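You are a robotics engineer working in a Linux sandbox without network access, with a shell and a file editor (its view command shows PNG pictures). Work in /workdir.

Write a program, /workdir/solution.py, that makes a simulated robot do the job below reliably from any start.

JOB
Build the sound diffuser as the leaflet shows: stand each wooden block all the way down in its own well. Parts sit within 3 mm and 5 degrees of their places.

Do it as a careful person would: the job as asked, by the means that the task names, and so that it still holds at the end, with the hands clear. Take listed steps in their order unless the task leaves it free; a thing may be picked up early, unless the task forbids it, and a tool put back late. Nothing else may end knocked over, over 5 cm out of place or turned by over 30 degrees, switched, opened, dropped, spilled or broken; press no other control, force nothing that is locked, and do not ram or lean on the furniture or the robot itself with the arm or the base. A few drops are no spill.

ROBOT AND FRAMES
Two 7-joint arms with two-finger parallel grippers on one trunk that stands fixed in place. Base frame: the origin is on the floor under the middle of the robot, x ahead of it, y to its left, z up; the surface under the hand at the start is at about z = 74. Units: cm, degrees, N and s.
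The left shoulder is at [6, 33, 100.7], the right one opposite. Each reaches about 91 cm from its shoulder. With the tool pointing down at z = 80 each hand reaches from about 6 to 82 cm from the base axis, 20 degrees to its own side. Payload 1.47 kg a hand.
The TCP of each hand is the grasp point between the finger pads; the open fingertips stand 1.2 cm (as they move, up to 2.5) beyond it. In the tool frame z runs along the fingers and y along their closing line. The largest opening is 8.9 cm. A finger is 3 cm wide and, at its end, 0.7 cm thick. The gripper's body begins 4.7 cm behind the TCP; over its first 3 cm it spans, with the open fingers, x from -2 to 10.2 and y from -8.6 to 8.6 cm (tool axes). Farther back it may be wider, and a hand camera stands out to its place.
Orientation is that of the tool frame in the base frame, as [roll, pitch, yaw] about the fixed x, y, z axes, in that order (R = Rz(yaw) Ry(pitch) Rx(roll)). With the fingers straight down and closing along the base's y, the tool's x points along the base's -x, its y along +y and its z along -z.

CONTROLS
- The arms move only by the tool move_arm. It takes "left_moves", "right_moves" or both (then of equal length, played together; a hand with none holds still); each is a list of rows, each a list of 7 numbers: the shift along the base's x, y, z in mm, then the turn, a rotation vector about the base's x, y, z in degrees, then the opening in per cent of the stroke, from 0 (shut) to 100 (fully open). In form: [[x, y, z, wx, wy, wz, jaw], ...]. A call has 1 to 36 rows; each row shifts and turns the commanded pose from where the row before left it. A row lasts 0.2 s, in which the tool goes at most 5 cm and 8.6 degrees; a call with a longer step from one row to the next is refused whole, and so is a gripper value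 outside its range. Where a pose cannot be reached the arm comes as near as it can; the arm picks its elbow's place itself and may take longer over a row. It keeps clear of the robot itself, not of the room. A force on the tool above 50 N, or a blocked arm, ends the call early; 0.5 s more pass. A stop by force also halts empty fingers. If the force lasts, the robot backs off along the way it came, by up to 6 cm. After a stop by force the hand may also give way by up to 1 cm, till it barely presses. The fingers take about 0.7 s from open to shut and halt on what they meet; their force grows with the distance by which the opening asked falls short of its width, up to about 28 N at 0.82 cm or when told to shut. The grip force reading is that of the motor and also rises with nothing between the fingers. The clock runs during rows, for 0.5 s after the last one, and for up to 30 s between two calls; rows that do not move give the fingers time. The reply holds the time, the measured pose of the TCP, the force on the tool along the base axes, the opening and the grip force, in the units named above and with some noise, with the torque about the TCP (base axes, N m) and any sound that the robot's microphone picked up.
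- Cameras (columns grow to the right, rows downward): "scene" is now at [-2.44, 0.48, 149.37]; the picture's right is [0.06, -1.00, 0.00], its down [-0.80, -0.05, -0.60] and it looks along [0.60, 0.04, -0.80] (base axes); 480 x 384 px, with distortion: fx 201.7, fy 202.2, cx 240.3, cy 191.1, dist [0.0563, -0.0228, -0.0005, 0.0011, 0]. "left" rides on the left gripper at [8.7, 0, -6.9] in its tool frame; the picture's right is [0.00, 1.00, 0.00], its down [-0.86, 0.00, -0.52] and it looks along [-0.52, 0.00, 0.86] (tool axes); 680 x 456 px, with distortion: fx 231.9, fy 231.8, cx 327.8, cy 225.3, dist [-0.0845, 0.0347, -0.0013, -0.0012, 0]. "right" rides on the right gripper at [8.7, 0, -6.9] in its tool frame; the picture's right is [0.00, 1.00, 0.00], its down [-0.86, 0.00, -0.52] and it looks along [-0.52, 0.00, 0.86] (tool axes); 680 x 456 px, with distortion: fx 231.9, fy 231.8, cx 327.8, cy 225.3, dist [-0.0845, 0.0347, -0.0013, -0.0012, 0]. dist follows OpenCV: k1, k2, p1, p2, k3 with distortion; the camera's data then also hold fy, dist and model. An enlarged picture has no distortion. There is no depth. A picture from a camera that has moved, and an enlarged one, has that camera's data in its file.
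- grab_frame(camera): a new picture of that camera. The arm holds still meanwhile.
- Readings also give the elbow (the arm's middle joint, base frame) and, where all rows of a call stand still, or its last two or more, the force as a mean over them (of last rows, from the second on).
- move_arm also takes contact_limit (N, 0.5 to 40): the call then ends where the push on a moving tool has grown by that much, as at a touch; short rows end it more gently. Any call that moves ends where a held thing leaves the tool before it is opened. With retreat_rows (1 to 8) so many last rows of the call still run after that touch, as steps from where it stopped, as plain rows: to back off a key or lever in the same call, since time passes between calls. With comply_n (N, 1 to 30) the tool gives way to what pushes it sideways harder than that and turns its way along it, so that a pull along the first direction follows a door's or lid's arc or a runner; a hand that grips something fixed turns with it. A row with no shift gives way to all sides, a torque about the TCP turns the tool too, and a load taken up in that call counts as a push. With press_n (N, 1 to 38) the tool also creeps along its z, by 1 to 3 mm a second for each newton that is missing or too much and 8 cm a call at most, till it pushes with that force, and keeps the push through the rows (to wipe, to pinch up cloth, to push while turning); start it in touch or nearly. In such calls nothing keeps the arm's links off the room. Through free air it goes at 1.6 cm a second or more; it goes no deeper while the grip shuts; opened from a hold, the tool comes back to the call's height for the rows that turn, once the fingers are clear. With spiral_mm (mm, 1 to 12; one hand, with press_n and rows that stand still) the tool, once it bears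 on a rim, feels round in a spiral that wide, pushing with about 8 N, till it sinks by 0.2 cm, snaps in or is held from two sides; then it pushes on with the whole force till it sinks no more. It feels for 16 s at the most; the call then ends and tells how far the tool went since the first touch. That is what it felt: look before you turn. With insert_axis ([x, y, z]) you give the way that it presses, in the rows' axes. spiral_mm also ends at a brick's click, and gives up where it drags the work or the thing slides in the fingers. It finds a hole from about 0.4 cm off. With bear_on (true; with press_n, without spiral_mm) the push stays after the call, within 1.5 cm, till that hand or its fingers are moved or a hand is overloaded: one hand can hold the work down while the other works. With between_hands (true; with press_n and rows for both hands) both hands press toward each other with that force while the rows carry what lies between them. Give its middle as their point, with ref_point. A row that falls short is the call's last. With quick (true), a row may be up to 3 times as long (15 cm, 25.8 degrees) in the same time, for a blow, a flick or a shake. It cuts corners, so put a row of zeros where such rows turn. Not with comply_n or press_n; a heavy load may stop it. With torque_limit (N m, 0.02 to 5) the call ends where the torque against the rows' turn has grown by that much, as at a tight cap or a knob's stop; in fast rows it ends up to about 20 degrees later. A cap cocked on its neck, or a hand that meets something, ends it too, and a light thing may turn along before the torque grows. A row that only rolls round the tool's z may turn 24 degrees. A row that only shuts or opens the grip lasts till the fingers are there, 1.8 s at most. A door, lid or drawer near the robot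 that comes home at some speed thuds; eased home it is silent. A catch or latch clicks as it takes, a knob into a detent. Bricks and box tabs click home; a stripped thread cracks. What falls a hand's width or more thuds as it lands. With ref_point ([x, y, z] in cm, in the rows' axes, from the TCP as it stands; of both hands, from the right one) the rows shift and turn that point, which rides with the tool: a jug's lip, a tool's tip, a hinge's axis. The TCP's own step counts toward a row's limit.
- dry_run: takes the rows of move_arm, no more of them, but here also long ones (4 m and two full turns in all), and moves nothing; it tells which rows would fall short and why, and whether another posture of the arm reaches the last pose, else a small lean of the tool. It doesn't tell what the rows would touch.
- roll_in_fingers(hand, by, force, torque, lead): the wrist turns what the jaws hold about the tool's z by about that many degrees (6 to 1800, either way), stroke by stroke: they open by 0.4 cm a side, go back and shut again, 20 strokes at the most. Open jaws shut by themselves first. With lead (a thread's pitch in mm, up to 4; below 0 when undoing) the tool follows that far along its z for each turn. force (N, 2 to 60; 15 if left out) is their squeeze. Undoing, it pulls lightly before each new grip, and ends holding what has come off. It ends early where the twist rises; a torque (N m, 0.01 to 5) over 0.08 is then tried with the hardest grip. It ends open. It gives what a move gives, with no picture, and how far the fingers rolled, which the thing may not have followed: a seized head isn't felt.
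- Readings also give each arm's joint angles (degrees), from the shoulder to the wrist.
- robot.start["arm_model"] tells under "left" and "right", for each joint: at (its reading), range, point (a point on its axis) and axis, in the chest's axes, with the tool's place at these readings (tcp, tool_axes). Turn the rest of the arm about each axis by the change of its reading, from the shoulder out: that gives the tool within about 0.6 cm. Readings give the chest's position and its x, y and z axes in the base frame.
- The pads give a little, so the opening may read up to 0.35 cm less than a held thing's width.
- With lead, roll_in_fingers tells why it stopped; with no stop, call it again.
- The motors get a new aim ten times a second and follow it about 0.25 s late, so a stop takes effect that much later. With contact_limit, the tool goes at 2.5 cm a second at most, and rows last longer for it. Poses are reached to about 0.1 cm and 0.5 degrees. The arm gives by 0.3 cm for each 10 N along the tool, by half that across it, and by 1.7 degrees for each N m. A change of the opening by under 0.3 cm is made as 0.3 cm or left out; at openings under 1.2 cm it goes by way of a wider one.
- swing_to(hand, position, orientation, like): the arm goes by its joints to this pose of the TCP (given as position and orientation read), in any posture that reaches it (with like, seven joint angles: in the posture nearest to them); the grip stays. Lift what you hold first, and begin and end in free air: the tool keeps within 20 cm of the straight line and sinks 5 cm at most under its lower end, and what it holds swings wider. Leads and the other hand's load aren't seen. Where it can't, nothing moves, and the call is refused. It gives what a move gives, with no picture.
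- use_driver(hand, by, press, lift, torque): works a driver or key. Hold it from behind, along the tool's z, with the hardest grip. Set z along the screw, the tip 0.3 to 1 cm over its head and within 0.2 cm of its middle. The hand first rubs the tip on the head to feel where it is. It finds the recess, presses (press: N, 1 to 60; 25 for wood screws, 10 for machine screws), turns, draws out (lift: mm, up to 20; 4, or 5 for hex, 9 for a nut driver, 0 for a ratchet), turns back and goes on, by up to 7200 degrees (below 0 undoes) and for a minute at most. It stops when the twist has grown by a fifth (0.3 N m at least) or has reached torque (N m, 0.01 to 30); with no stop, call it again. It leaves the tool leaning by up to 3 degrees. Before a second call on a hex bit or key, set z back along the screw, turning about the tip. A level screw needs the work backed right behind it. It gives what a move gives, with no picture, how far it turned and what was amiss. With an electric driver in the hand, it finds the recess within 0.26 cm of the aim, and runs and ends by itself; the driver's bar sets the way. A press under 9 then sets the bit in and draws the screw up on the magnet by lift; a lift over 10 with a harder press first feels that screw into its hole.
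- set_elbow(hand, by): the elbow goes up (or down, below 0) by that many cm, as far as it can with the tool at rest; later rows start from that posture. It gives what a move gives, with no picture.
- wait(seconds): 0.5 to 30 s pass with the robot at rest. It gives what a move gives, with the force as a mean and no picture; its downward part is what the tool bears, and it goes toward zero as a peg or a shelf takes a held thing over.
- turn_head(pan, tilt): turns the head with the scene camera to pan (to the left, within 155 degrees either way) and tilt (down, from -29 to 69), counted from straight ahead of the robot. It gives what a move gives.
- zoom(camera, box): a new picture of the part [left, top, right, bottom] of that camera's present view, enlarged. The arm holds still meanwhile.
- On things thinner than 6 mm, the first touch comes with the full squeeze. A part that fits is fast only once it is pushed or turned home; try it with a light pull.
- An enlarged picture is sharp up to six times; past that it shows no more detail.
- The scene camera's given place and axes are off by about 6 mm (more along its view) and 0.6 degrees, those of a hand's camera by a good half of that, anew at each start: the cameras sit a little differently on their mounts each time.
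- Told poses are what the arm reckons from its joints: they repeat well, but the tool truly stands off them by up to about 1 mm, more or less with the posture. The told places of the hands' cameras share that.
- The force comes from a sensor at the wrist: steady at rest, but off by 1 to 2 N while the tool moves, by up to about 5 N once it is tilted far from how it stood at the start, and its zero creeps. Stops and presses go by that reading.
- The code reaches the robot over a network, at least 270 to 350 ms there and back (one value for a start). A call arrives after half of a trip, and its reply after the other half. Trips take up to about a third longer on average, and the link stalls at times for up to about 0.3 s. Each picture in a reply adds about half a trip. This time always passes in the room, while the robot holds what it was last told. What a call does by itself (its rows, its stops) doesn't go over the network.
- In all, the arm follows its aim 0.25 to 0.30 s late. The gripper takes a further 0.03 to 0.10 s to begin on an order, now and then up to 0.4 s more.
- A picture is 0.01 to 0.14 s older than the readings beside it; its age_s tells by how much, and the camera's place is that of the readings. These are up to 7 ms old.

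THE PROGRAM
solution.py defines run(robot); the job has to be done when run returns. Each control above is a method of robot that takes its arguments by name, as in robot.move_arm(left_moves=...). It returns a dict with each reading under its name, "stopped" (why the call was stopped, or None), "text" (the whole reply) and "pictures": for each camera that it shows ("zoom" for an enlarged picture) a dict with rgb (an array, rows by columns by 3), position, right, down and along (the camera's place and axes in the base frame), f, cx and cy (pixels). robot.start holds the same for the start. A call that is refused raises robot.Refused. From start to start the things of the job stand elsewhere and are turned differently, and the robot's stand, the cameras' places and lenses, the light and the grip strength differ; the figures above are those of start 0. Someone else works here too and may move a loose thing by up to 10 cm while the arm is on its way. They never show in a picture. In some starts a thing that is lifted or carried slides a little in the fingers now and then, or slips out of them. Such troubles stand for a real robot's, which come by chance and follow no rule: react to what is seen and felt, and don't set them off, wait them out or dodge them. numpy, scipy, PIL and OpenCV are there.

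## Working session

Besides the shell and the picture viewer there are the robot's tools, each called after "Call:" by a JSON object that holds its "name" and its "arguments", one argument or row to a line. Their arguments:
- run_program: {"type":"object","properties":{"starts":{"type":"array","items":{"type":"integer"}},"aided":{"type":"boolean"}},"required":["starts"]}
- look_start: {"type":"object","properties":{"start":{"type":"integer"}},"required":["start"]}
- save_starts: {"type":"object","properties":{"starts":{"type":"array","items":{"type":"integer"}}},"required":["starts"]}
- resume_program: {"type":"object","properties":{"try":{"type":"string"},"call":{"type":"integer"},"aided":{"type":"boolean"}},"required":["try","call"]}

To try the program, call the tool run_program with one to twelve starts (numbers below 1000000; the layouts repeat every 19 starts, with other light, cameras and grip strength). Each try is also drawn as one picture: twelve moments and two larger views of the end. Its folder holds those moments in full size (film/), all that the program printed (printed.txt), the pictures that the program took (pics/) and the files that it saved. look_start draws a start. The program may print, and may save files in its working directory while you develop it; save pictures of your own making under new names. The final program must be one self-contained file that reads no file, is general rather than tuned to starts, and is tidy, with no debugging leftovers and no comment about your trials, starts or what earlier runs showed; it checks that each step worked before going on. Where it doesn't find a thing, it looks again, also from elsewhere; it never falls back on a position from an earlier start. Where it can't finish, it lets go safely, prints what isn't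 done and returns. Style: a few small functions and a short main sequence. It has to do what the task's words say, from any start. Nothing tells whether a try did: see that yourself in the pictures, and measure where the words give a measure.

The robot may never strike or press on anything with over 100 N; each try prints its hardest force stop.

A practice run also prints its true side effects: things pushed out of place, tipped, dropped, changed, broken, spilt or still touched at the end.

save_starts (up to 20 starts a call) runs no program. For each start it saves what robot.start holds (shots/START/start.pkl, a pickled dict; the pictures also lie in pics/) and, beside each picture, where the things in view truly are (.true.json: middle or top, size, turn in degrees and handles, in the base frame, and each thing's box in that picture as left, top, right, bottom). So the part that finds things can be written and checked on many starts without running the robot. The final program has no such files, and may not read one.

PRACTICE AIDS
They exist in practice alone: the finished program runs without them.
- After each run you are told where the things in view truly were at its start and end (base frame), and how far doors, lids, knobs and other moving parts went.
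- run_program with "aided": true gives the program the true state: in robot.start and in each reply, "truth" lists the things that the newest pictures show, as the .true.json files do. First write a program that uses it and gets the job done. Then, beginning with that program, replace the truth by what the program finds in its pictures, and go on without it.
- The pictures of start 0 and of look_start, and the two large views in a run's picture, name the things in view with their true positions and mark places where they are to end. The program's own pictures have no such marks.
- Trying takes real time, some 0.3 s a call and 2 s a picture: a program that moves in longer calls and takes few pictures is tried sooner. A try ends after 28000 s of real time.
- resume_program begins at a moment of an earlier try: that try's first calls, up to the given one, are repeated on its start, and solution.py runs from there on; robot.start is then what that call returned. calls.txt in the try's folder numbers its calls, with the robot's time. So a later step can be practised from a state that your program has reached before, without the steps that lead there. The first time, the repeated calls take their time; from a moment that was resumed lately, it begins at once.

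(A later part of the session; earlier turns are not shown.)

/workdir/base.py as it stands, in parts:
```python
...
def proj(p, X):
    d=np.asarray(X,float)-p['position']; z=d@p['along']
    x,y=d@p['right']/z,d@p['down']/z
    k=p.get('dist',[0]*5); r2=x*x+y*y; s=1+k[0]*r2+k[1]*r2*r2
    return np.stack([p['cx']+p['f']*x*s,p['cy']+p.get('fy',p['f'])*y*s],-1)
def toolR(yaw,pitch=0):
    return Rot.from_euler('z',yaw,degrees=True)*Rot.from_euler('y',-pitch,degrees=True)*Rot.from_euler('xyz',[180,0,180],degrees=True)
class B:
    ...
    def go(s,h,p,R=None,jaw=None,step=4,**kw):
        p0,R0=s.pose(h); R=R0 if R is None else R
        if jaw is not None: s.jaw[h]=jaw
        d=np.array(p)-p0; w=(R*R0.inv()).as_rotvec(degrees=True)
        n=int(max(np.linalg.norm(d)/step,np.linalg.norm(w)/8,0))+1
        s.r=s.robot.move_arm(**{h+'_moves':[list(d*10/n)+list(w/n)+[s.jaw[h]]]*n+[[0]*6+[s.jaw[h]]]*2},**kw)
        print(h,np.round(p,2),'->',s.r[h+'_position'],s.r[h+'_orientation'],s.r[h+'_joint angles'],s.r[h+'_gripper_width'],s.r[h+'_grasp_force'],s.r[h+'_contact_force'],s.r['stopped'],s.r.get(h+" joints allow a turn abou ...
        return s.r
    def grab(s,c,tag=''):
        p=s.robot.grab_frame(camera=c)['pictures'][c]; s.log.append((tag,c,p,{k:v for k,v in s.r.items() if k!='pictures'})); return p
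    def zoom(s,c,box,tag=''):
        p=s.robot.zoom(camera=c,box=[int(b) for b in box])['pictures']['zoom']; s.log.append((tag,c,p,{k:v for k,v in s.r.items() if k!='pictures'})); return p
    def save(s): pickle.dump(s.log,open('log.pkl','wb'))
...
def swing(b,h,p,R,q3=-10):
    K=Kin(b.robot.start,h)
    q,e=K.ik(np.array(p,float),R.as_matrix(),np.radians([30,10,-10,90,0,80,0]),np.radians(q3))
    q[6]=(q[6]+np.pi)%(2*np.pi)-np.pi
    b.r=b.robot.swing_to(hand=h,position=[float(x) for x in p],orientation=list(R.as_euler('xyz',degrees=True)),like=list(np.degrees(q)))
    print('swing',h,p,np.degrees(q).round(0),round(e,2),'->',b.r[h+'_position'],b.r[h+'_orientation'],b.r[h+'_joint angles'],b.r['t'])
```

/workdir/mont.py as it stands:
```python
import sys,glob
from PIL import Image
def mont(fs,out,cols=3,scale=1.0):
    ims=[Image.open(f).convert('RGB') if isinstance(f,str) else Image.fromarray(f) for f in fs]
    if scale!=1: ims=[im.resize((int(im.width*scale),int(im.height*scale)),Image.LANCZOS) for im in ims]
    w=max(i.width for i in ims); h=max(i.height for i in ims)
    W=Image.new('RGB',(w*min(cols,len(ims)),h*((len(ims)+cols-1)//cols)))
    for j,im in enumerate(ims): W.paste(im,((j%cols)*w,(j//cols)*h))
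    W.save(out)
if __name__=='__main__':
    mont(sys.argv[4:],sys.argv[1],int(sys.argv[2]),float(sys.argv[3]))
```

Call:
{"name": "run_program", "arguments": {
  "starts": [0]
}}

```text
start 0: the program ran to its end; ended at 82 s after 51 calls; force stops 0; side effects: none; picture: runs/006_start0/film.png
truly, at the start (base frame, cm): white diffuser block middle [68.4, -15.2, 75.5], turned -91.0 degrees; white diffuser block middle [67.9, 42.1, 75.5], turned -99.0 degrees; white diffuser block middle [46.2, 34.1, 75.5], turned 143.0 degrees; white diffuser block middle [60.6, 51.3, 75.5], turned -55.0 degrees; white diffuser block middle [48.8, -23.8, 75.5], turned 114.0 degrees; orange diffuser block middle [42.1, -14.2, 76.7], turned -119.0 degrees; orange diffuser block middle [58.3, -33.5, 76.7], turned 31.0 degrees; orange diffuser block middle [67.6, -27.4, 76.7], turned -126.0 degrees; orange diffuser block middle [32.2, 33.9, 76.7], turned 177.0 degrees; orange diffuser block middle [52.8, 37.2, 76.7], turned -18.0 degrees; teal diffuser block middle [75.7, 29.7, 78.0], turned -164.0 degrees; teal diffuser block middle [37.8, -24.9, 78.0], turned 14.0 degrees; teal diffuser block middle [44.3, -7.6, 78.0], turned 142.0 degrees; teal diffuser block middle [43.7, 15.5, 78.0], turned 29.0 degrees; brown diffuser block middle [71.7, 18.4, 79.2], turned 68.0 degrees; brown diffuser block middle [59.4, 43.2, 79.2], turned -72.0 degrees
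truly, at the end (base frame, cm): white diffuser block middle [68.4, -15.2, 75.5], turned -91.0 degrees; white diffuser block middle [67.9, 42.1, 75.5], turned -99.0 degrees; white diffuser block middle [48.8, -23.8, 75.5], turned 114.0 degrees; orange diffuser block middle [42.1, -14.2, 76.7], turned -119.0 degrees; orange diffuser block middle [58.3, -33.5, 76.7], turned 31.0 degrees; orange diffuser block middle [67.6, -27.4, 76.7], turned -126.0 degrees; orange diffuser block middle [32.2, 33.9, 76.7], turned 177.0 degrees; teal diffuser block middle [75.7, 29.7, 78.0], turned -164.0 degrees; teal diffuser block middle [37.8, -24.9, 78.0], turned 14.0 degrees; teal diffuser block middle [44.3, -7.6, 78.0], turned 142.0 degrees; teal diffuser block middle [43.7, 15.5, 78.0], turned 29.0 degrees; brown diffuser block middle [71.7, 18.4, 79.2], turned 68.0 degrees; brown diffuser block middle [59.4, 43.2, 79.2], turned -72.0 degrees; brown diffuser block middle [65.4, 26.5, 79.2], turned -40.0 degrees; brown diffuser block middle [61.1, -10.0, 79.2], turned 30.0 degrees
 0.1] [28.8, -33.6, 10.5, 158.2, 7.0, 55.3, 33.6] 3.58 0.1 [0.0, 0.1, 0.3] None [270.0, -190.0]
left [28 15 78] -> [28.0, 14.96, 78.02] [-179.9, 0.1, 0.1] [27.1, -11.6, 13.9, 166.2, 6.5, 25.4, 35.0] 3.58 0.1 [-0.3, -0.1, 0.0] None [260.0, -170.0]
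left [28 15 75] -> [28.05, 14.98, 76.47] [-179.9, 0.1, 0.1] [26.2, -7.4, 14.4, 166.3, 5.0, 21.1, 35.9] 3.58 0.2 [-0.2, -0.1, 0.1] stopped in row 10 (left hand): the force on the tool changed by as much as was asked; the commanded pose now lies on the row's line, as far along as the tool got [220.0, -160.0]
t: 78.5
left_position: [28.05, 14.98, 76.47]
left_orientation: [-179.9, 0.1, 0.1]
left_contact_force: [-0.2, -0.1, 0.1]
left_wrist_torque: [0.01, -0.02, 0.01]
left_gripper_width: 3.58
left_grasp_force: 0.2
left_joint angles: [26.2, -7.4, 14.4, 166.3, 5.0, 21.1, 35.9]
left_elbow: [6.6, 31.29, 130.4]
right_position: [39.99, -30.01, 112.01]
right_orientation: [-179.8, 0.1, 90.0]
right_contact_force: [-0.5, -0.1, -0.2]
right_wrist_torque: [0.02, -0.06, 0.0]
right_gripper_width: 8.9
right_grasp_force: 0.1
right_joint angles: [19.1, -25.8, -10.3, 116.0, -4.5, 89.6, -80.2]
right_elbow: [-1.4, -36.49, 129.29]
left joints allow a turn about the tool's z of: [220.0, -160.0]
chest position: [-0.0, -0.01, 100.69]
chest axes: [[1.0, 0.0, 0.0], [0.0, 1.0, 0.0], [0.0, 0.0, 1.0]]
head pan, tilt: [3.6, 52.9]
stopped in row 10 (left hand): the force on the tool changed by as much as was asked; the commanded pose now lies on the row's line, as far along as the tool got
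left [28 15 90] -> [27.94, 15.03, 90.0] [179.9, -0.2, 0.1] [27.9, -34.1, 11.4, 158.5, 7.7, 55.1, 33.1] 3.58 0.0 [-0.4, 0.0, 0.1] None [270.0, -190.0]
{'stopped': None, 'text': 'left hand would fall short: row 1 (row 1: the arm is stretched; short by 13.3 cm and 0.0 degrees; no clear posture reaches the last pose from here)', 'left hand would fall short': 'row 1 (row 1: the arm is stretched; short by 13.3 cm and 0.0 degrees; no clear posture reaches the last pose from here)', 'pictures': {}}
{'stopped': None, 'text': 'every row is in reach', 'every row is in reach': '', 'pictures': {}}
{'stopped': None, 'text': 'left hand would fall short: row 2 (row 2: joint 7 at its end (1 is at the shoulder); short by 0.0 cm and 32.0 degrees; another posture of the arm reaches the last pose)', 'left hand would fall short': 'row 2 (row 2: joint 7 at its end (1 is at the shoulder); short by 0.0 cm and 32.0 degrees; another posture of the arm reaches the last pose)', 'pictures': {}}
```

```bash
cd /workdir; cat runs/006_start0/printed.txt | head -20 | cut -c1-220; python3 mont.py pics/z.png 2 1 $(ls runs/006_start0/pics/*zoom.png | tail -4)
```

```text
swing right [35, -45, 112] [  -8.  -31.  -10.  120.   -5.   91. -107.] 0.0 -> [34.94, -44.98, 112.01] [-180.0, 0.2, 90.1] [-6.6, -31.5, -10.8, 120.1, -5.8, 90.9, -106.0] 2.7
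swing left [58, 3, 95] [  38.   27.  -10.   85.    5.   69. -123.] 0.0 -> [58.01, 2.95, 94.97] [-180.0, 0.0, -149.8] [36.3, 26.5, -8.1, 84.6, 3.8, 69.2, -122.2] 4.7
swing left [58, 3, 95] [ 38.  27. -10.  85.   5.  69. -33.] 0.0 -> [57.99, 2.95, 94.98] [180.0, 0.1, -59.8] [37.5, 26.7, -9.7, 84.4, 4.6, 69.4, -32.5] 8.8
swing left [58, 3, 95] [ 38.  27. -10.  85.   5.  69.  57.] 0.0 -> [57.97, 3.01, 95.01] [180.0, 0.1, 30.1] [37.6, 26.5, -9.9, 84.7, 4.8, 69.2, 57.1] 12.7
swing left [58, 3, 95] [ 38.  27. -10.  85.   5.  69. 147.] 0.0 -> [57.99, 3.0, 95.03] [-180.0, 0.1, 120.0] [38.4, 26.5, -10.8, 84.8, 5.2, 69.1, 146.9] 16.7
swing left [40, 45, 110] [ -7. -23. -10. 117.  -4.  85. -16.] 0.01 -> [40.0, 45.01, 110.03] [179.9, 0.1, 0.1] [-6.0, -22.8, -10.5, 117.0, -4.0, 85.6, -15.3] 22.1
swing right [58, 3, 95] [  42.   34.  -10.   73.    6.   73. -118.] 0.0 -> [58.03, 2.84, 95.05] [179.9, -0.2, 149.7] [39.9, 33.8, -7.9, 73.2, 4.8, 73.4, -117.8] 25.3
swing right [58, 3, 95] [ 42.  34. -10.  73.   6.  73. -28.] 0.01 -> [58.04, 3.01, 94.94] [180.0, 0.1, 59.9] [42.2, 34.3, -11.0, 72.9, 6.4, 73.5, -28.7] 30.0
swing right [58, 3, 95] [ 42.  34. -10.  73.   6.  73.  62.] 0.01 -> [58.02, 3.04, 95.04] [179.9, 0.0, -30.2] [42.0, 34.2, -10.7, 72.8, 6.2, 73.6, 61.5] 34.0
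swing right [58, 3, 95] [ 42.  34. -10.  73.   6.  73. 152.] 0.0 -> [57.97, 2.99, 95.02] [-179.8, 0.0, -120.1] [43.0, 34.0, -12.1, 73.3, 6.9, 73.4, 151.1] 37.9
swing right [40, -30, 112] [ 19. -26. -10. 116.  -4.  89. -80.] 0.0 -> [39.94, -30.04, 111.99] [179.9, -0.1, 90.1] [19.4, -26.2, -10.6, 116.4, -4.6, 89.2, -80.2] 44.6
swing right [40, -12, 106] [ 15. -24. -10. 141.  60.  70.  70.] 0.0 -> [40.0, -12.01, 105.97] [179.8, 59.1, -90.1] [12.5, -24.2, -8.2, 140.9, 60.4, 71.4, 69.4] 48.6
swing left [40, 18, 108] [ 36. -21. -10. 119.  -4.  82. -63.] 0.0 -> [39.98, 17.94, 107.99] [180.0, 0.0, -90.3] [36.4, -21.1, -10.2, 119.0, -3.7, 81.8, -62.9] 50.8
left [ 40  18 108] -> [40.01, 18.1, 107.99] [180.0, -0.1, -89.6] [36.2, -21.2, -10.2, 119.1, -3.7, 81.8, -62.4] 8.9 0.0 [0.1, -0.2, 0.0] None [120.0, -250.0]
left [ 40  18 108] -> [40.02, 18.01, 107.99] [-180.0, 0.0, -90.2] [36.3, -21.1, -10.2, 119.0, -3.6, 81.8, -62.8] 8.9 0.0 [-0.2, -0.2, 0.3] None [120.0, -250.0]
left [ 40  18 108] -> [40.02, 18.02, 107.99] [-180.0, 0.0, -90.1] [36.3, -21.1, -10.2, 119.0, -3.6, 81.8, -62.8] 4.99 0.1 [0.0, 0.1, 0.1] None [120.0, -250.0]
left [ 40  18 108] -> [40.04, 17.9, 108.02] [-180.0, 0.0, -89.6] [36.3, -21.0, -10.0, 118.9, -3.6, 81.8, -62.3] 4.99 0.1 [-0.2, 0.1, 0.1] None [120.0, -250.0]
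left [ 40  18 108] -> [39.89, 17.99, 108.0] [-180.0, 0.0, -90.1] [36.3, -21.3, -10.1, 119.1, -3.7, 81.8, -62.7] 3.58 0.0 [0.0, -0.4, 0.0] None [120.0, -250.0]
left [ 40  18 108] -> [40.02, 18.02, 108.02] [-180.0, 0.0, -90.1] [36.3, -21.1, -10.2, 119.0, -3.6, 81.8, -62.8] 3.58 0.2 [0.0, 0.0, 0.2] None [120.0, -250.0]
left [ 40  18 108] -> [40.03, 18.0, 108.04] [180.0, -0.1, -0.2] [21.2, -20.7, 2.1, 119.0, 0.8, 81.6, 22.9] 3.58 0.0 [-0.3, 0.0, 0.0] None [210.0, -160.0]
```

View /workdir/pics/z.png

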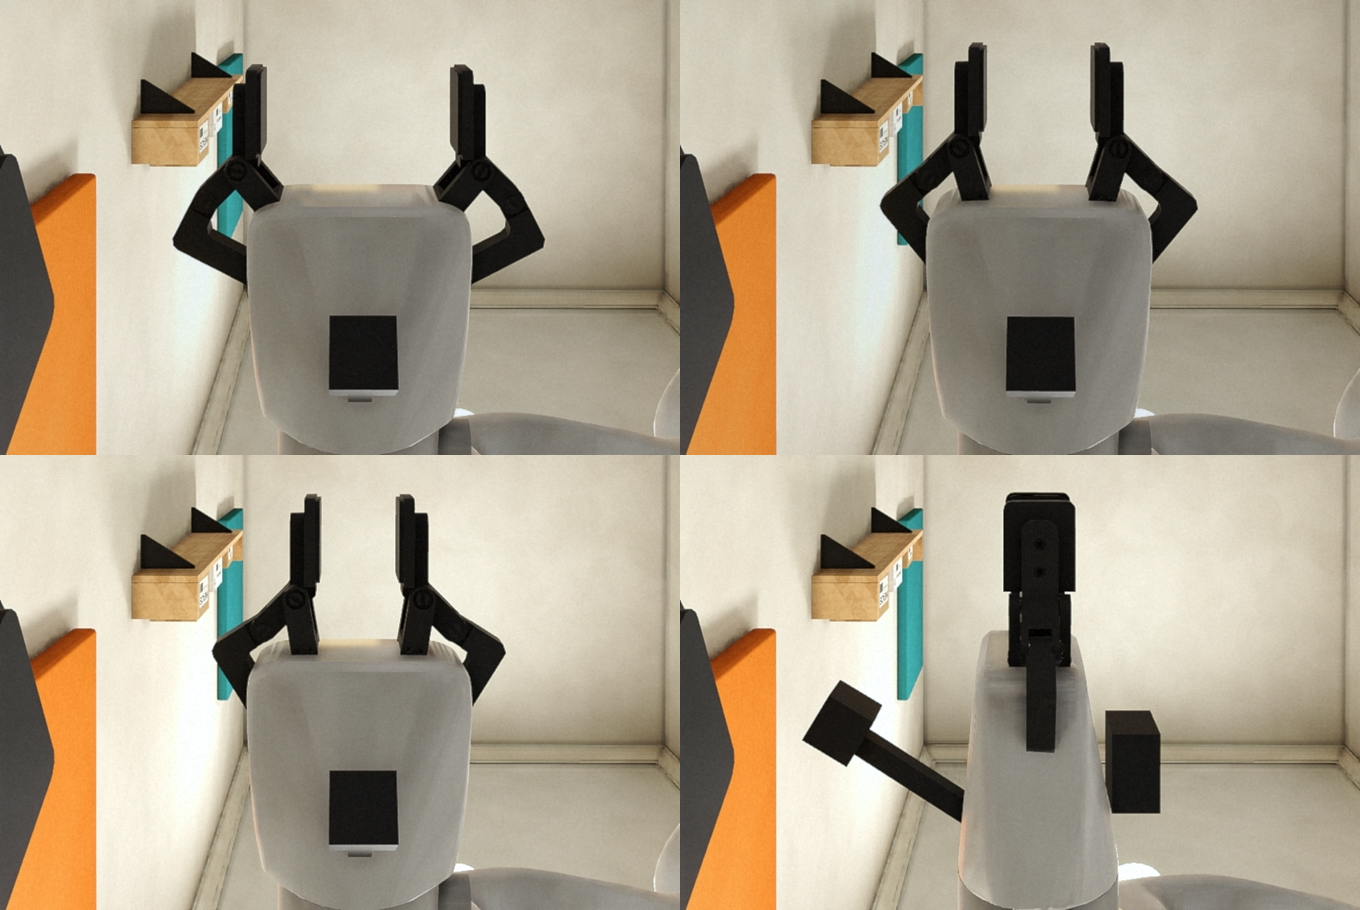

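```bash
cd /workdir; cat > t1.py <<'EOF'
from base import *
from mont import mont
L=pickle.load(open('runs/006_start0/log.pkl','rb'))
out=[]
G=[l for l in L if l[0]=='grip']
for k in (1,3):
    _,c,p,r=G[k]
    R=Rot.from_euler('xyz',r['left_orientation'],degrees=True).as_matrix(); o=np.array(r['left_position'])
    s=28; u,v=np.meshgrid(np.arange(-12*s,12*s)/s,np.arange(-15*s,4*s)/s)
    X=np.stack([u*(k==3),u*(k!=3),v],-1)@R.T+o
    m=proj(p,X).astype(np.float32); im=cv2.remap(p['rgb'],m[...,0],m[...,1],1)
    im=(255*(im/255.)**.6).astype(np.uint8)
    for a in range(-12,12,2): cv2.line(im,((a+12)*s,0),((a+12)*s,999),(255,0,0),1); cv2.putText(im,str(a),((a+12)*s,12),0,.4,(0,0,255))
    for a in range(-14,4,2): cv2.line(im,(0,(a+15)*s),(999,(a+15)*s),(255,0,0),1); cv2.putText(im,str(a),(0,(a+15)*s),0,.4,(0,0,255))
    out.append(im)
mont(out,'pics/z.png',2)
T=[l for l in L if l[0]=='tray']; out=[]
for k in (0,2):
    p=T[k][2]; s=26
    u,v=np.meshgrid(np.arange(-14*s,14*s)/s,np.arange(-11*s,11*s)/s)
    X=np.stack([58-v,3-u,76+0*u],-1); m=proj(p,X).astype(np.float32); out.append(cv2.remap(p['rgb'],m[...,0],m[...,1],1))
mont(out,'pics/z2.png',2)
EOF
python3 t1.py
```

```text
(no output)
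```

View /workdir/pics/z.png

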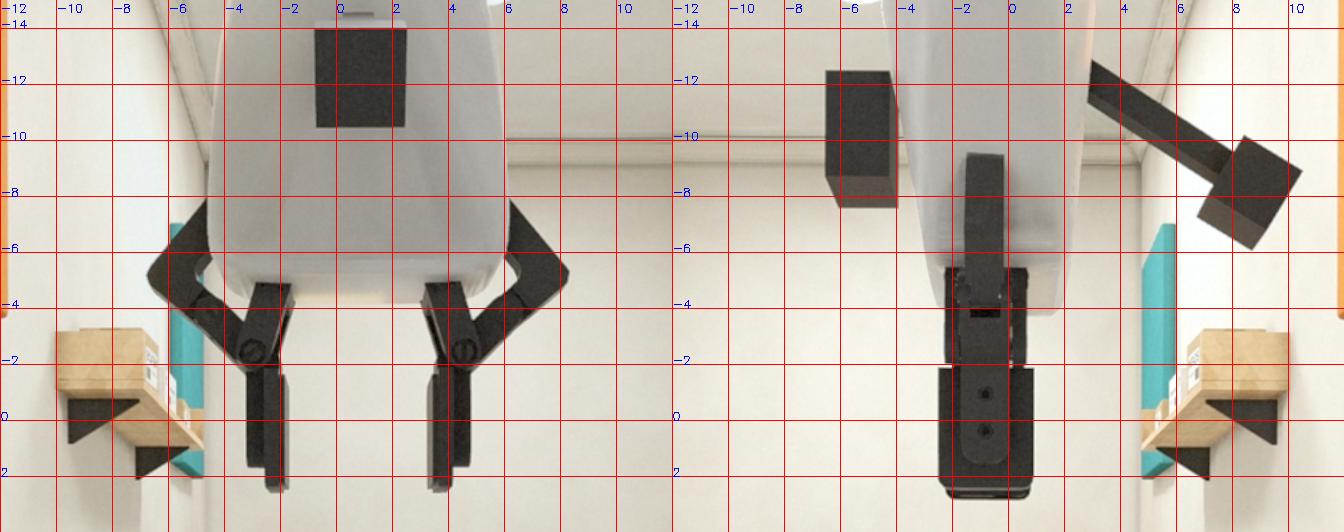

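View /workdir/pics/z2.png

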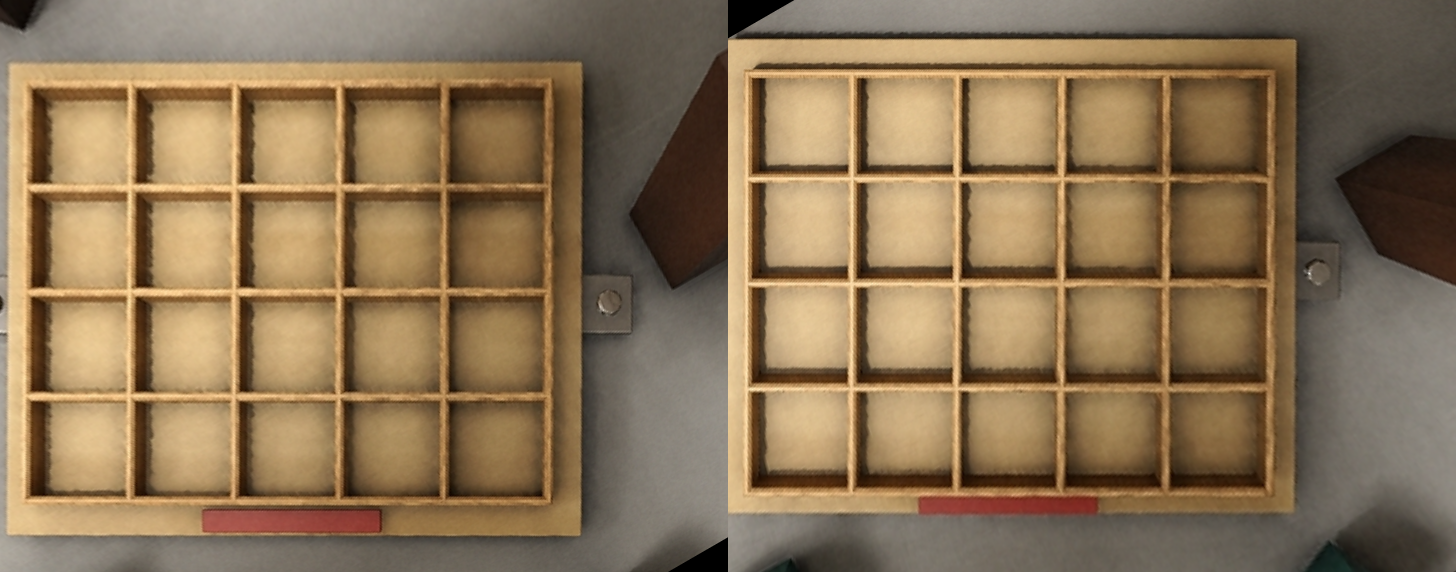

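```bash
cd /workdir; cat base.py > solution.py; cat >> solution.py <<'EOF'
def run(robot):
    b=B(robot)
    try:
        swing(b,'right',[35,-45,112],toolR(-90))
        swing(b,'left',[58,5,95],toolR(180))
        b.go('left',[56,5,84],toolR(180),jaw=100)
        p=b.grab('left')
        for X in ([60,3.8,76],[64,7.8,76]):
            c=proj(p,X); b.zoom('left',[c[0]-57,c[1]-38,c[0]+57,c[1]+38],'close')
        b.go('left',[58,5,95],toolR(180))
        # white block at 46.2,34.1 yaw 143
        b.go('left',[46.2,34.1,95],toolR(143+90),jaw=60)
        b.go('left',[46.2,34.1,85],toolR(143+90)); b.grab('left','pre')
        b.go('left',[46.2,34.1,77.9],toolR(143+90)); b.grab('left','at')
        b.go('left',[46.2,34.1,77.9],toolR(143+90),jaw=0); print(b.r['text']); b.grab('left','shut')
        b.go('left',[46.2,34.1,92],toolR(143+90));print(b.r['text'])
        b.go('left',[58,5.8,92],toolR(180))
        b.go('left',[58,5.8,82],toolR(180))
        p=b.grab('left','held')
        c=proj(p,[58,5.8,78]); b.zoom('left',[c[0]-120,c[1]-80,c[0]+120,c[1]+80],'held')
        b.go('left',[58,5.8,80.4],toolR(180))
        b.zoom('left',[c[0]-120,c[1]-80,c[0]+120,c[1]+80],'held')
        b.go('left',[58,5.8,78],toolR(180),contact_limit=3,step=.2)
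        print(robot.wait(seconds=.5)['text'])
        b.zoom('left',[c[0]-120,c[1]-80,c[0]+120,c[1]+80],'held')
    finally:
        b.save()
EOF
```

```text
(no output)
```

Call:
{"name": "run_program", "arguments": {
  "starts": [0]
}}

```text
start 0: the program ran to its end; ended at 37 s after 24 calls; force stops 0; side effects: dif white3 is still touched; picture: runs/007_start0/film.png
truly, at the start (base frame, cm): white diffuser block middle [68.4, -15.2, 75.5], turned -91.0 degrees; white diffuser block middle [67.9, 42.1, 75.5], turned -99.0 degrees; white diffuser block middle [46.2, 34.1, 75.5], turned 143.0 degrees; white diffuser block middle [60.6, 51.3, 75.5], turned -55.0 degrees; white diffuser block middle [48.8, -23.8, 75.5], turned 114.0 degrees; orange diffuser block middle [42.1, -14.2, 76.7], turned -119.0 degrees; orange diffuser block middle [58.3, -33.5, 76.7], turned 31.0 degrees; orange diffuser block middle [67.6, -27.4, 76.7], turned -126.0 degrees; orange diffuser block middle [32.2, 33.9, 76.7], turned 177.0 degrees; orange diffuser block middle [52.8, 37.2, 76.7], turned -18.0 degrees; teal diffuser block middle [75.7, 29.7, 78.0], turned -164.0 degrees; teal diffuser block middle [37.8, -24.9, 78.0], turned 14.0 degrees; teal diffuser block middle [44.3, -7.6, 78.0], turned 142.0 degrees; teal diffuser block middle [43.7, 15.5, 78.0], turned 29.0 degrees; brown diffuser block middle [71.7, 18.4, 79.2], turned 68.0 degrees; brown diffuser block middle [59.4, 43.2, 79.2], turned -72.0 degrees
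truly, at the end (base frame, cm): white diffuser block middle [68.4, -15.2, 75.5], turned -91.0 degrees; white diffuser block middle [67.9, 42.1, 75.5], turned -99.0 degrees; white diffuser block middle [58.1, 5.8, 77.7], turned 90.0 degrees; white diffuser block middle [48.8, -23.8, 75.5], turned 114.0 degrees; orange diffuser block middle [42.1, -14.2, 76.7], turned -119.0 degrees; orange diffuser block middle [58.3, -33.5, 76.7], turned 31.0 degrees; orange diffuser block middle [67.6, -27.4, 76.7], turned -126.0 degrees; orange diffuser block middle [32.2, 33.9, 76.7], turned 177.0 degrees; orange diffuser block middle [52.8, 37.2, 76.7], turned -18.0 degrees; teal diffuser block middle [37.8, -24.9, 78.0], turned 14.0 degrees; teal diffuser block middle [44.3, -7.6, 78.0], turned 142.0 degrees; teal diffuser block middle [43.7, 15.5, 78.0], turned 29.0 degrees; brown diffuser block middle [71.7, 18.4, 79.2], turned 68.0 degrees; brown diffuser block middle [65.4, 26.5, 79.2], turned -40.0 degrees; brown diffuser block middle [61.1, -10.0, 79.2], turned 30.0 degrees; diffuser leaflet middle [89.2, 7.3, 87.3], turned -90.0 degrees
1] None [270.0, -120.0]
t: 24.9
left_position: [46.23, 34.16, 91.99]
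left_orientation: [179.9, -0.4, 53.0]
left_contact_force: [0.1, -0.1, -0.1]
left_mean force: [-0.3, -0.17, 0.29]
left_wrist_torque: [-0.01, 0.02, 0.0]
left_gripper_width: 3.58
left_grasp_force: 27.7
left_joint angles: [23.4, -10.7, -24.1, 135.7, -5.7, 53.9, 56.0]
left_elbow: [6.19, 35.3, 130.4]
right_position: [35.0, -44.99, 112.02]
right_orientation: [-179.8, 0.2, 90.0]
right_contact_force: [-0.4, -0.1, 0.1]
right_mean force: [-0.36, -0.07, -0.01]
right_wrist_torque: [0.01, -0.05, 0.0]
right_gripper_width: 8.9
right_grasp_force: 0.1
right_joint angles: [-6.6, -31.3, -10.8, 119.9, -5.8, 91.0, -105.9]
right_elbow: [-4.91, -32.69, 128.4]
left joints allow a turn about the tool's z of: [270.0, -120.0]
chest position: [-0.0, -0.01, 100.69]
chest axes: [[1.0, 0.0, 0.0], [0.0, 1.0, 0.0], [0.0, 0.0, 1.0]]
head pan, tilt: [3.6, 52.9]
left [58.   5.8 92. ] -> [57.98, 5.73, 92.01] [-179.8, 0.1, -0.1] [34.0, 25.0, -7.7, 91.7, 3.5, 63.7, 25.4] 3.58 27.9 [-0.1, -0.1, 0.0] None [210.0, -160.0]
left [58.   5.8 82. ] -> [57.99, 5.88, 81.94] [179.9, -0.1, 0.0] [34.9, 32.0, -8.7, 98.6, 6.1, 49.7, 23.6] 3.58 27.5 [-0.1, -0.1, -0.1] None [230.0, -180.0]
left [58.   5.8 80.4] -> [58.06, 5.79, 80.44] [179.9, -0.1, 0.0] [34.8, 33.6, -8.4, 98.8, 6.3, 48.0, 23.6] 3.58 27.3 [0.0, 0.0, -0.2] None [230.0, -180.0]
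left [58.   5.8 78. ] -> [58.04, 5.79, 80.11] [179.9, -0.1, 0.0] [34.7, 33.9, -8.3, 98.8, 6.3, 47.6, 23.6] 3.58 27.2 [-0.1, -0.1, 0.7] stopped in row 4 (left hand): the force on the tool changed by as much as was asked; the commanded pose now lies on the row's line, as far along as the tool got [230.0, -180.0]
t: 36.0
left_position: [58.04, 5.79, 80.11]
left_orientation: [179.9, -0.1, 0.0]
left_contact_force: [-0.2, 0.1, 0.4]
left_mean force: [-0.18, 0.09, 0.46]
left_wrist_torque: [-0.01, -0.01, 0.0]
left_gripper_width: 3.58
left_grasp_force: 28.0
left_joint angles: [34.8, 33.9, -8.3, 98.8, 6.3, 47.6, 23.6]
left_elbow: [23.39, 21.8, 122.09]
right_position: [35.0, -45.0, 112.03]
right_orientation: [-179.8, 0.2, 90.0]
right_contact_force: [-0.4, 0.0, -0.3]
right_mean force: [-0.39, 0.06, -0.21]
right_wrist_torque: [0.0, -0.06, 0.0]
right_gripper_width: 8.9
right_grasp_force: 0.1
right_joint angles: [-6.5, -31.3, -10.8, 119.9, -5.8, 91.1, -105.9]
right_elbow: [-4.91, -32.69, 128.4]
chest position: [-0.0, -0.01, 100.69]
chest axes: [[1.0, 0.0, 0.0], [0.0, 1.0, 0.0], [0.0, 0.0, 1.0]]
head pan, tilt: [3.6, 52.9]
```

```bash
cd /workdir; ls runs/007_start0/pics/*.png | tr '\n' ' '; python3 - <<'EOF'
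from base import *
from mont import mont
L=pickle.load(open('runs/007_start0/log.pkl','rb'))
mont([L[i][2]['rgb'] for i in (1,2,3,6,7,9)],'pics/z.png',2)
EOF
```

```text
runs/007_start0/pics/000_left.png runs/007_start0/pics/000_right.png runs/007_start0/pics/000_scene.png runs/007_start0/pics/005_left.png runs/007_start0/pics/006_zoom.png runs/007_start0/pics/007_zoom.png runs/007_start0/pics/012_left.png runs/007_start0/pics/015_left.png runs/007_start0/pics/017_left.png runs/007_start0/pics/022_left.png runs/007_start0/pics/024_zoom.png runs/007_start0/pics/026_zoom.png runs/007_start0/pics/030_zoom.png 
```

View /workdir/pics/z.png

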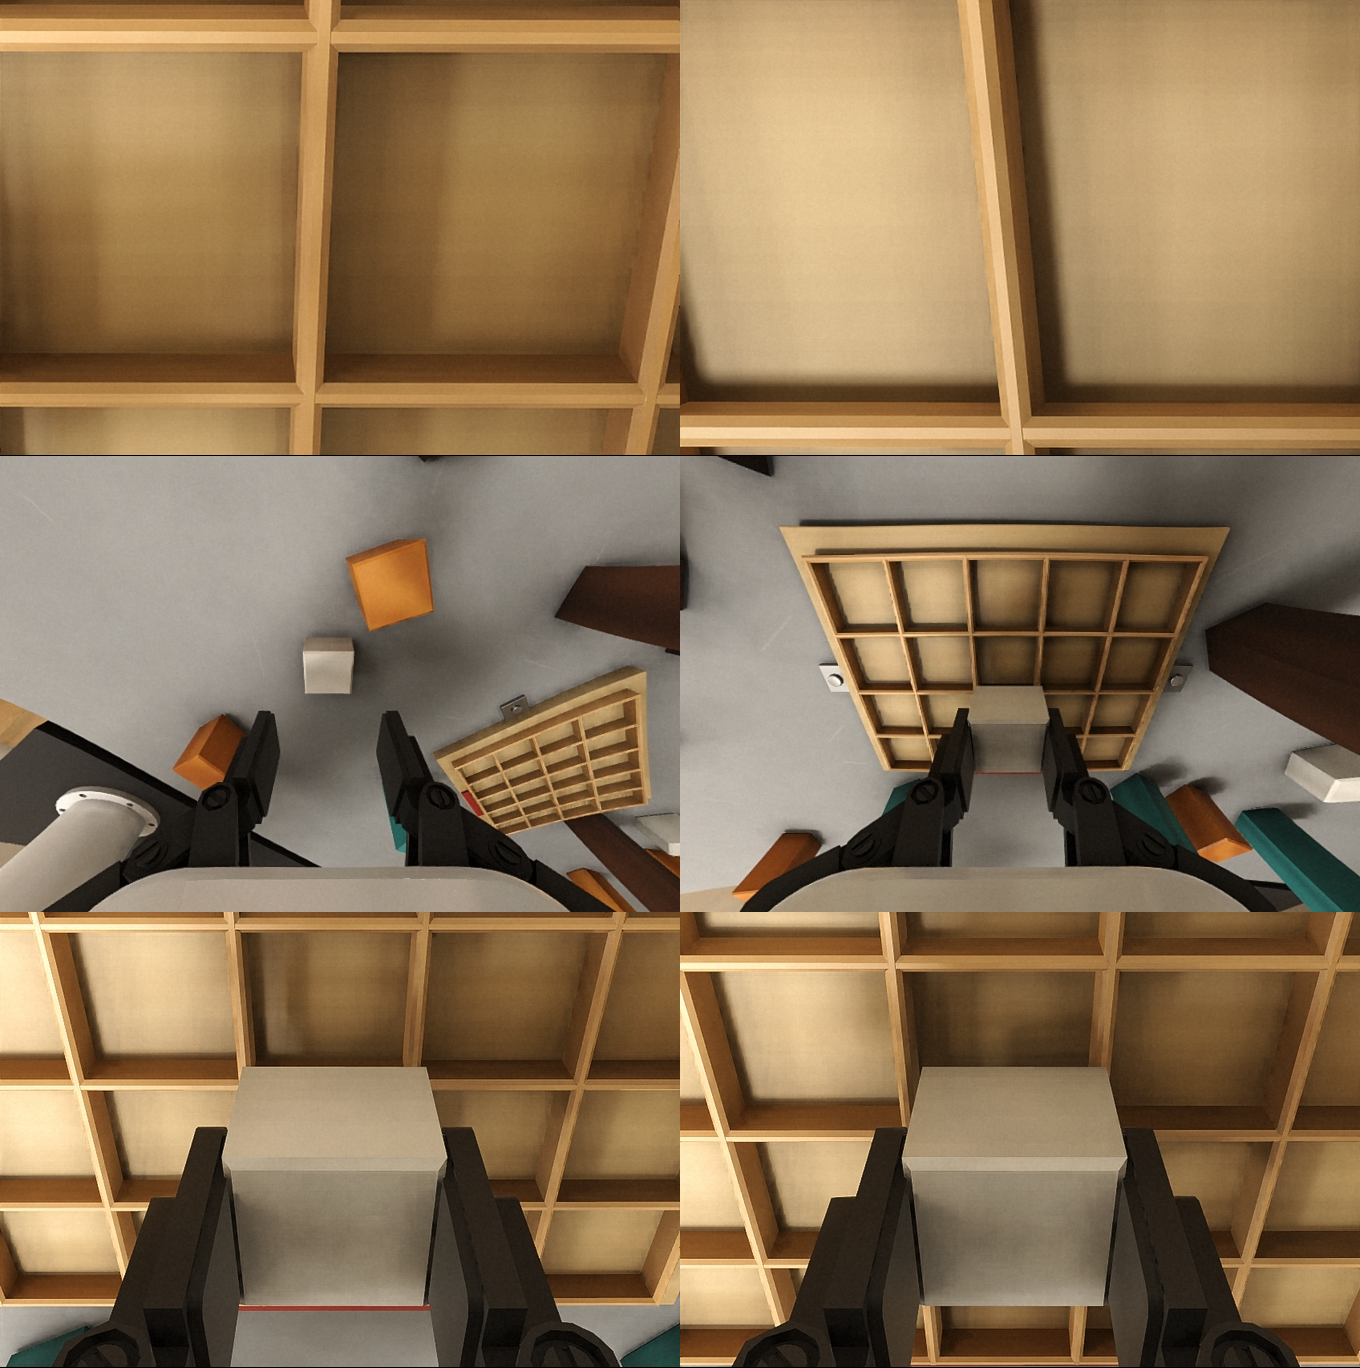

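```bash
cd /workdir; cat > t2.py <<'EOF'
from base import *
import json
from mont import mont
S={}
outs=[]
for i in range(19):
    s=pickle.load(open(f'shots/{i}/start.pkl','rb'))
    for cam in ('left','right'):
        p=s['pictures'][cam]; im=p['rgb'].astype(np.float32)+4
        L=np.log(cv2.GaussianBlur(im,(0,0),0.8))
        g=np.stack(np.meshgrid(np.arange(25,75,2.),np.arange(-40,40,2.),[74.]),-1).reshape(-1,3)
        u=proj(p,g).round().astype(int); ok=(u[:,0]>=0)&(u[:,0]<680)&(u[:,1]>=0)&(u[:,1]<260)
        F=np.stack([L[...,0]-L[...,1],L[...,1]-L[...,2],L.mean(2)],-1)
        ref=np.median(F[u[ok,1],u[ok,0]],0); F-=ref
        bg=cv2.medianBlur(np.clip(F[...,2]*80+160,0,255).astype(np.uint8),71).astype(np.float32)/80-2
        S.setdefault('table',[]).extend(np.c_[F[u[ok,1],u[ok,0]],(F[...,2]-bg)[u[ok,1],u[ok,0]]][::5])
        for t in json.load(open(f'shots/{i}/pics/000_{cam}.true.json'))['things']:
            if 'box' not in t or 'block' not in t['name']: continue
            c=np.array(t['centre'])+[0,0,t['size'][2]/2]; u=proj(p,c).round().astype(int)
            if 20<u[0]<660 and 5<u[1]<260: S.setdefault(t['name'],[]).append(np.r_[F[u[1],u[0]],(F[...,2]-bg)[u[1],u[0]]])
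        if cam=='left' and i in (1,4,8,12,13,15):
            outs.append(np.clip(np.stack([F[...,0]*500+128,(F[...,2]-bg)*250+128,F[...,1]*500+128],-1),0,255).astype(np.uint8)[:330])
for k,v in S.items(): print(k,len(v)); print(np.percentile(v,[2,10,50,90,98],axis=0).T.round(2))
mont(outs,'pics/z.png',2)
EOF
python3 t2.py
```

```text
table 5381
[[-0.62 -0.01 -0.    0.24  0.49]
 [-0.02 -0.01 -0.    0.38  0.69]
 [-1.33 -0.6   0.    0.16  0.22]
 [-1.05 -0.37  0.01  0.09  0.27]]
white diffuser block 110
[[-0.07 -0.03  0.01  0.03  0.04]
 [-0.04 -0.01  0.03  0.05  0.06]
 [ 0.21  0.32  0.46  0.56  0.58]
 [ 0.22  0.34  0.42  0.54  0.59]]
orange diffuser block 77
[[ 0.36  0.38  0.44  0.51  0.55]
 [ 0.56  0.67  0.78  0.89  0.97]
 [-0.57 -0.39 -0.23 -0.06 -0.02]
 [-0.41 -0.29 -0.13  0.03  0.28]]
teal diffuser block 57
[[-0.78 -0.75 -0.64 -0.57 -0.52]
 [-0.02 -0.01  0.    0.02  0.03]
 [-0.69 -0.56 -0.36 -0.21 -0.05]
 [-0.54 -0.48 -0.26 -0.03  0.27]]
brown diffuser block 23
[[ 0.18  0.26  0.31  0.35  0.36]
 [ 0.1   0.14  0.21  0.26  0.27]
 [-1.16 -1.02 -0.76 -0.54 -0.45]
 [-0.93 -0.9  -0.65 -0.38 -0.19]]
```

View /workdir/pics/z.png

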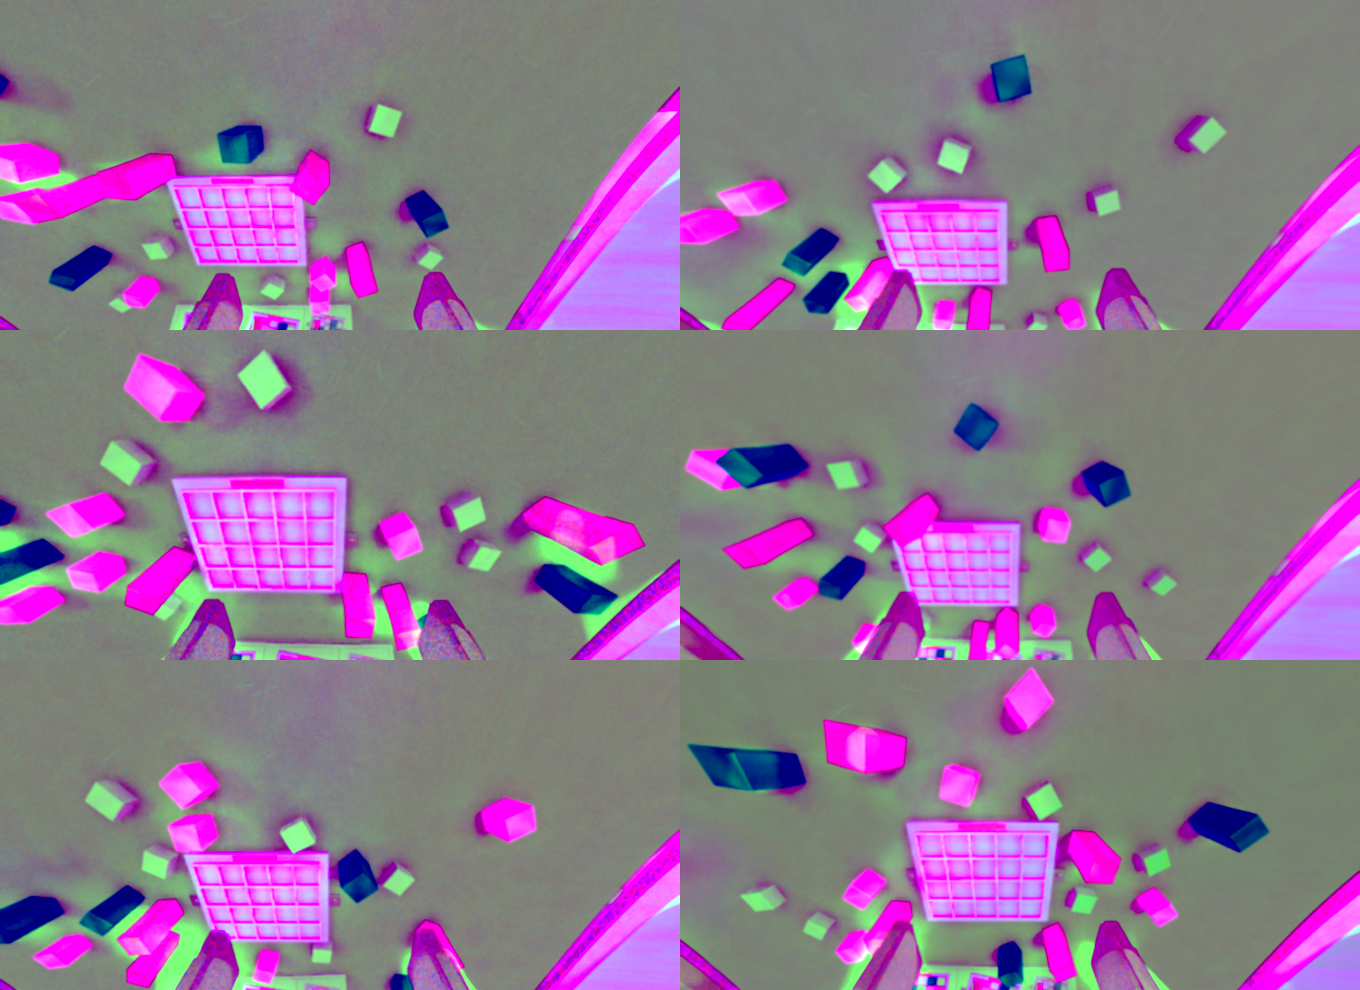

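```bash
mkdir -p /workdir/dev; cd /workdir; cat > vis.py <<'EOF'
import numpy as np, cv2
from scipy.optimize import least_squares
from scipy.spatial.transform import Rotation

TABLE = 74.0
PITCH, RIM = 4.0, 2.1

def turn(vector):
    return Rotation.from_rotvec(vector).as_matrix()

def spin(degrees):
    return turn([0, 0, np.radians(degrees)])

def lattice(*axes):
    return np.stack(np.meshgrid(*axes, indexing='ij'), -1)

class View:
    def __init__(self, picture):
        self.rgb = picture['rgb']
        self.position = np.array(picture['position'], float)
        self.axes = Rotation.from_matrix(np.array([picture[k] for k in ('right', 'down', 'along')]).T).as_matrix()
        self.focus = np.array([picture['f'], picture.get('fy', picture['f'])])
        self.middle = np.array([picture['cx'], picture['cy']])
        self.dist = picture.get('dist', np.zeros(5))
        logs = np.log(cv2.GaussianBlur(self.rgb.astype(np.float32), (0, 0), 0.7) + 4)
        self.tone = np.dstack([logs[..., 0] - logs[..., 1], logs[..., 1] - logs[..., 2], logs.mean(2)])
    def project(self, points):
        local = (points - self.position) @ self.axes
        x, y = (local[..., i] / np.maximum(local[..., 2], 1e-3) for i in (0, 1))
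        k1, k2, p1, p2, k3 = self.dist
        r = np.minimum(x * x + y * y, 9)
        gain = 1 + r * (k1 + r * (k2 + r * k3))
        bent = np.stack([x * gain + 2 * p1 * x * y + p2 * (r + 2 * x * x), y * gain + 2 * p2 * x * y + p1 * (r + 2 * y * y)], -1)
        return bent * self.focus + self.middle
    def sample(self, image, points, outside=np.nan):
        pixels = self.project(points).astype(np.float32)
        return cv2.remap(image, pixels, None, cv2.INTER_LINEAR, borderValue=(outside,) * 4)
    def balance(self):
        t = self.sample(self.tone, lattice(np.arange(25, 85, 2.), np.arange(-50, 55, 2.), [TABLE])[:, :, 0]).reshape(-1, 3)
        self.tone -= np.nanmedian(t, 0)

def match_tray(view):
    step = 0.25
    ground = lattice(np.arange(30, 90, step), np.arange(-30, 35, step), [TABLE + 1])[:, :, 0]
    tone = np.nan_to_num(view.sample(view.tone, ground))
    a, b = tone[..., 0], tone[..., 1]
    wood = ((b > 0.15) & (a > 0.05) & (a < 0.8 * b)).astype(np.float32) - (np.hypot(a, b) < 0.1)
    red = ((a > 0.4) & (a > 2.5 * b)).astype(np.float32)
    patch = lattice(*[np.arange(-68, 69) * step] * 2, [0.])[:, :, 0]
    best = (0,)
    for yaw in range(-180, 180, 2):
        x, y, _ = np.moveaxis(patch @ spin(yaw), -1, 0)
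        out = np.maximum(np.abs(x) - 9.5, np.abs(y) - 11.5)
        board = (np.sign(-out) * (np.abs(out) < 1.5)).astype(np.float32)
        mark = ((np.abs(x + 8.8) < 0.6) & (np.abs(y) < 3.5)).astype(np.float32)
        score = cv2.matchTemplate(wood, board / np.abs(board).sum(), cv2.TM_CCORR) + 0.2 * cv2.matchTemplate(red, mark / mark.sum(), cv2.TM_CCORR)
        _, top, _, (j, i) = cv2.minMaxLoc(score)
        best = max(best, (top, *ground[i + 68, j + 68, :2], yaw))
    return best
EOF
cat > t3.py <<'EOF'
from vis import *
import pickle,time
for i in range(19):
    s=pickle.load(open(f'shots/{i}/start.pkl','rb')); o=[]
    for cam in ('scene','left','right'):
        v=View(s['pictures'][cam]); v.balance(); t=time.time()
        o.append(np.round(match_tray(v),2))
    print(i,*o,round(time.time()-t,2))
EOF
python3 t3.py
```

```text
0 [ 0.58 58.25  6.75  0.  ] [ 0.92 57.5   6.    0.  ] [ 0.8  57.75  7.    0.  ] 0.73
1 [ 0.61 57.25  9.75  0.  ] [ 0.83 58.5  10.75  0.  ] [ 0.65 58.5  12.    0.  ] 0.76
2 [ 0.63 62.5   1.5   0.  ] [ 0.85 62.5   0.    0.  ] [ 0.78 62.5   0.75  0.  ] 0.72
3 [ 0.7 57.5  0.5  0. ] [ 0.93 57.75  1.    0.  ] [ 0.8  57.25  1.25  0.  ] 0.69
4 [ 0.7  57.   10.75  0.  ] [ 0.82 57.5  10.75  0.  ] [ 0.92 58.   10.    0.  ] 0.73
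5 [  0.54  61.   -10.     0.  ] [ 0.84 57.25 -9.    0.  ] [ 1.   58.25 -9.    0.  ] 0.71
6 [ 0.72 62.   11.5   0.  ] [ 0.93 62.25 11.5   0.  ] [ 0.88 62.5  10.5   0.  ] 0.72
7 [ 0.64 58.   -3.5   0.  ] [ 0.97 58.25 -4.    0.  ] [ 0.78 58.25 -4.5   0.  ] 0.72
8 [ 0.62 57.5  11.75  0.  ] [ 0.93 57.5  11.    0.  ] [ 0.81 57.5  10.25  0.  ] 0.6
9 [ 0.62 58.25  2.    0.  ] [ 0.91 57.75  1.25  0.  ] [ 0.83 58.    1.    0.  ] 0.61
10 [ 0.62 57.5   1.5   0.  ] [ 0.74 58.5   0.75  0.  ] [ 0.82 58.    1.75  0.  ] 0.61
11 [ 0.66 58.   -3.5   0.  ] [ 0.75 58.5  -4.5   0.  ] [ 0.85 57.75 -4.5   0.  ] 0.71
12 [ 0.58 57.5  11.5   0.  ] [ 0.84 57.25 11.    0.  ] [ 0.67 57.5  11.    0.  ] 0.73
13 [ 0.63 58.5   6.5   0.  ] [ 0.91 57.75  5.5   0.  ] [ 0.82 57.75  5.5   0.  ] 0.73
14 [ 0.65 58.   11.5   0.  ] [ 1.02 57.   11.5   0.  ] [ 0.71 57.5  11.75  0.  ] 0.75
15 [  0.31  57.    17.75 -90.  ] [ 0.51 57.5  17.75  0.  ] [ 0.46 57.5  17.75  0.  ] 0.76
16 [ 0.69 57.75 11.    0.  ] [ 0.85 58.   11.5   0.  ] [ 0.88 57.75 10.5   0.  ] 0.78
17 [ 0.61 59.25  6.25  0.  ] [ 0.85 57.5   6.25  0.  ] [ 0.84 57.25  5.5   0.  ] 0.78
18 [ 0.67 58.25 -4.75  0.  ] [ 0.92 58.5  -4.5   0.  ] [ 0.87 58.   -3.75  0.  ] 0.75
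```

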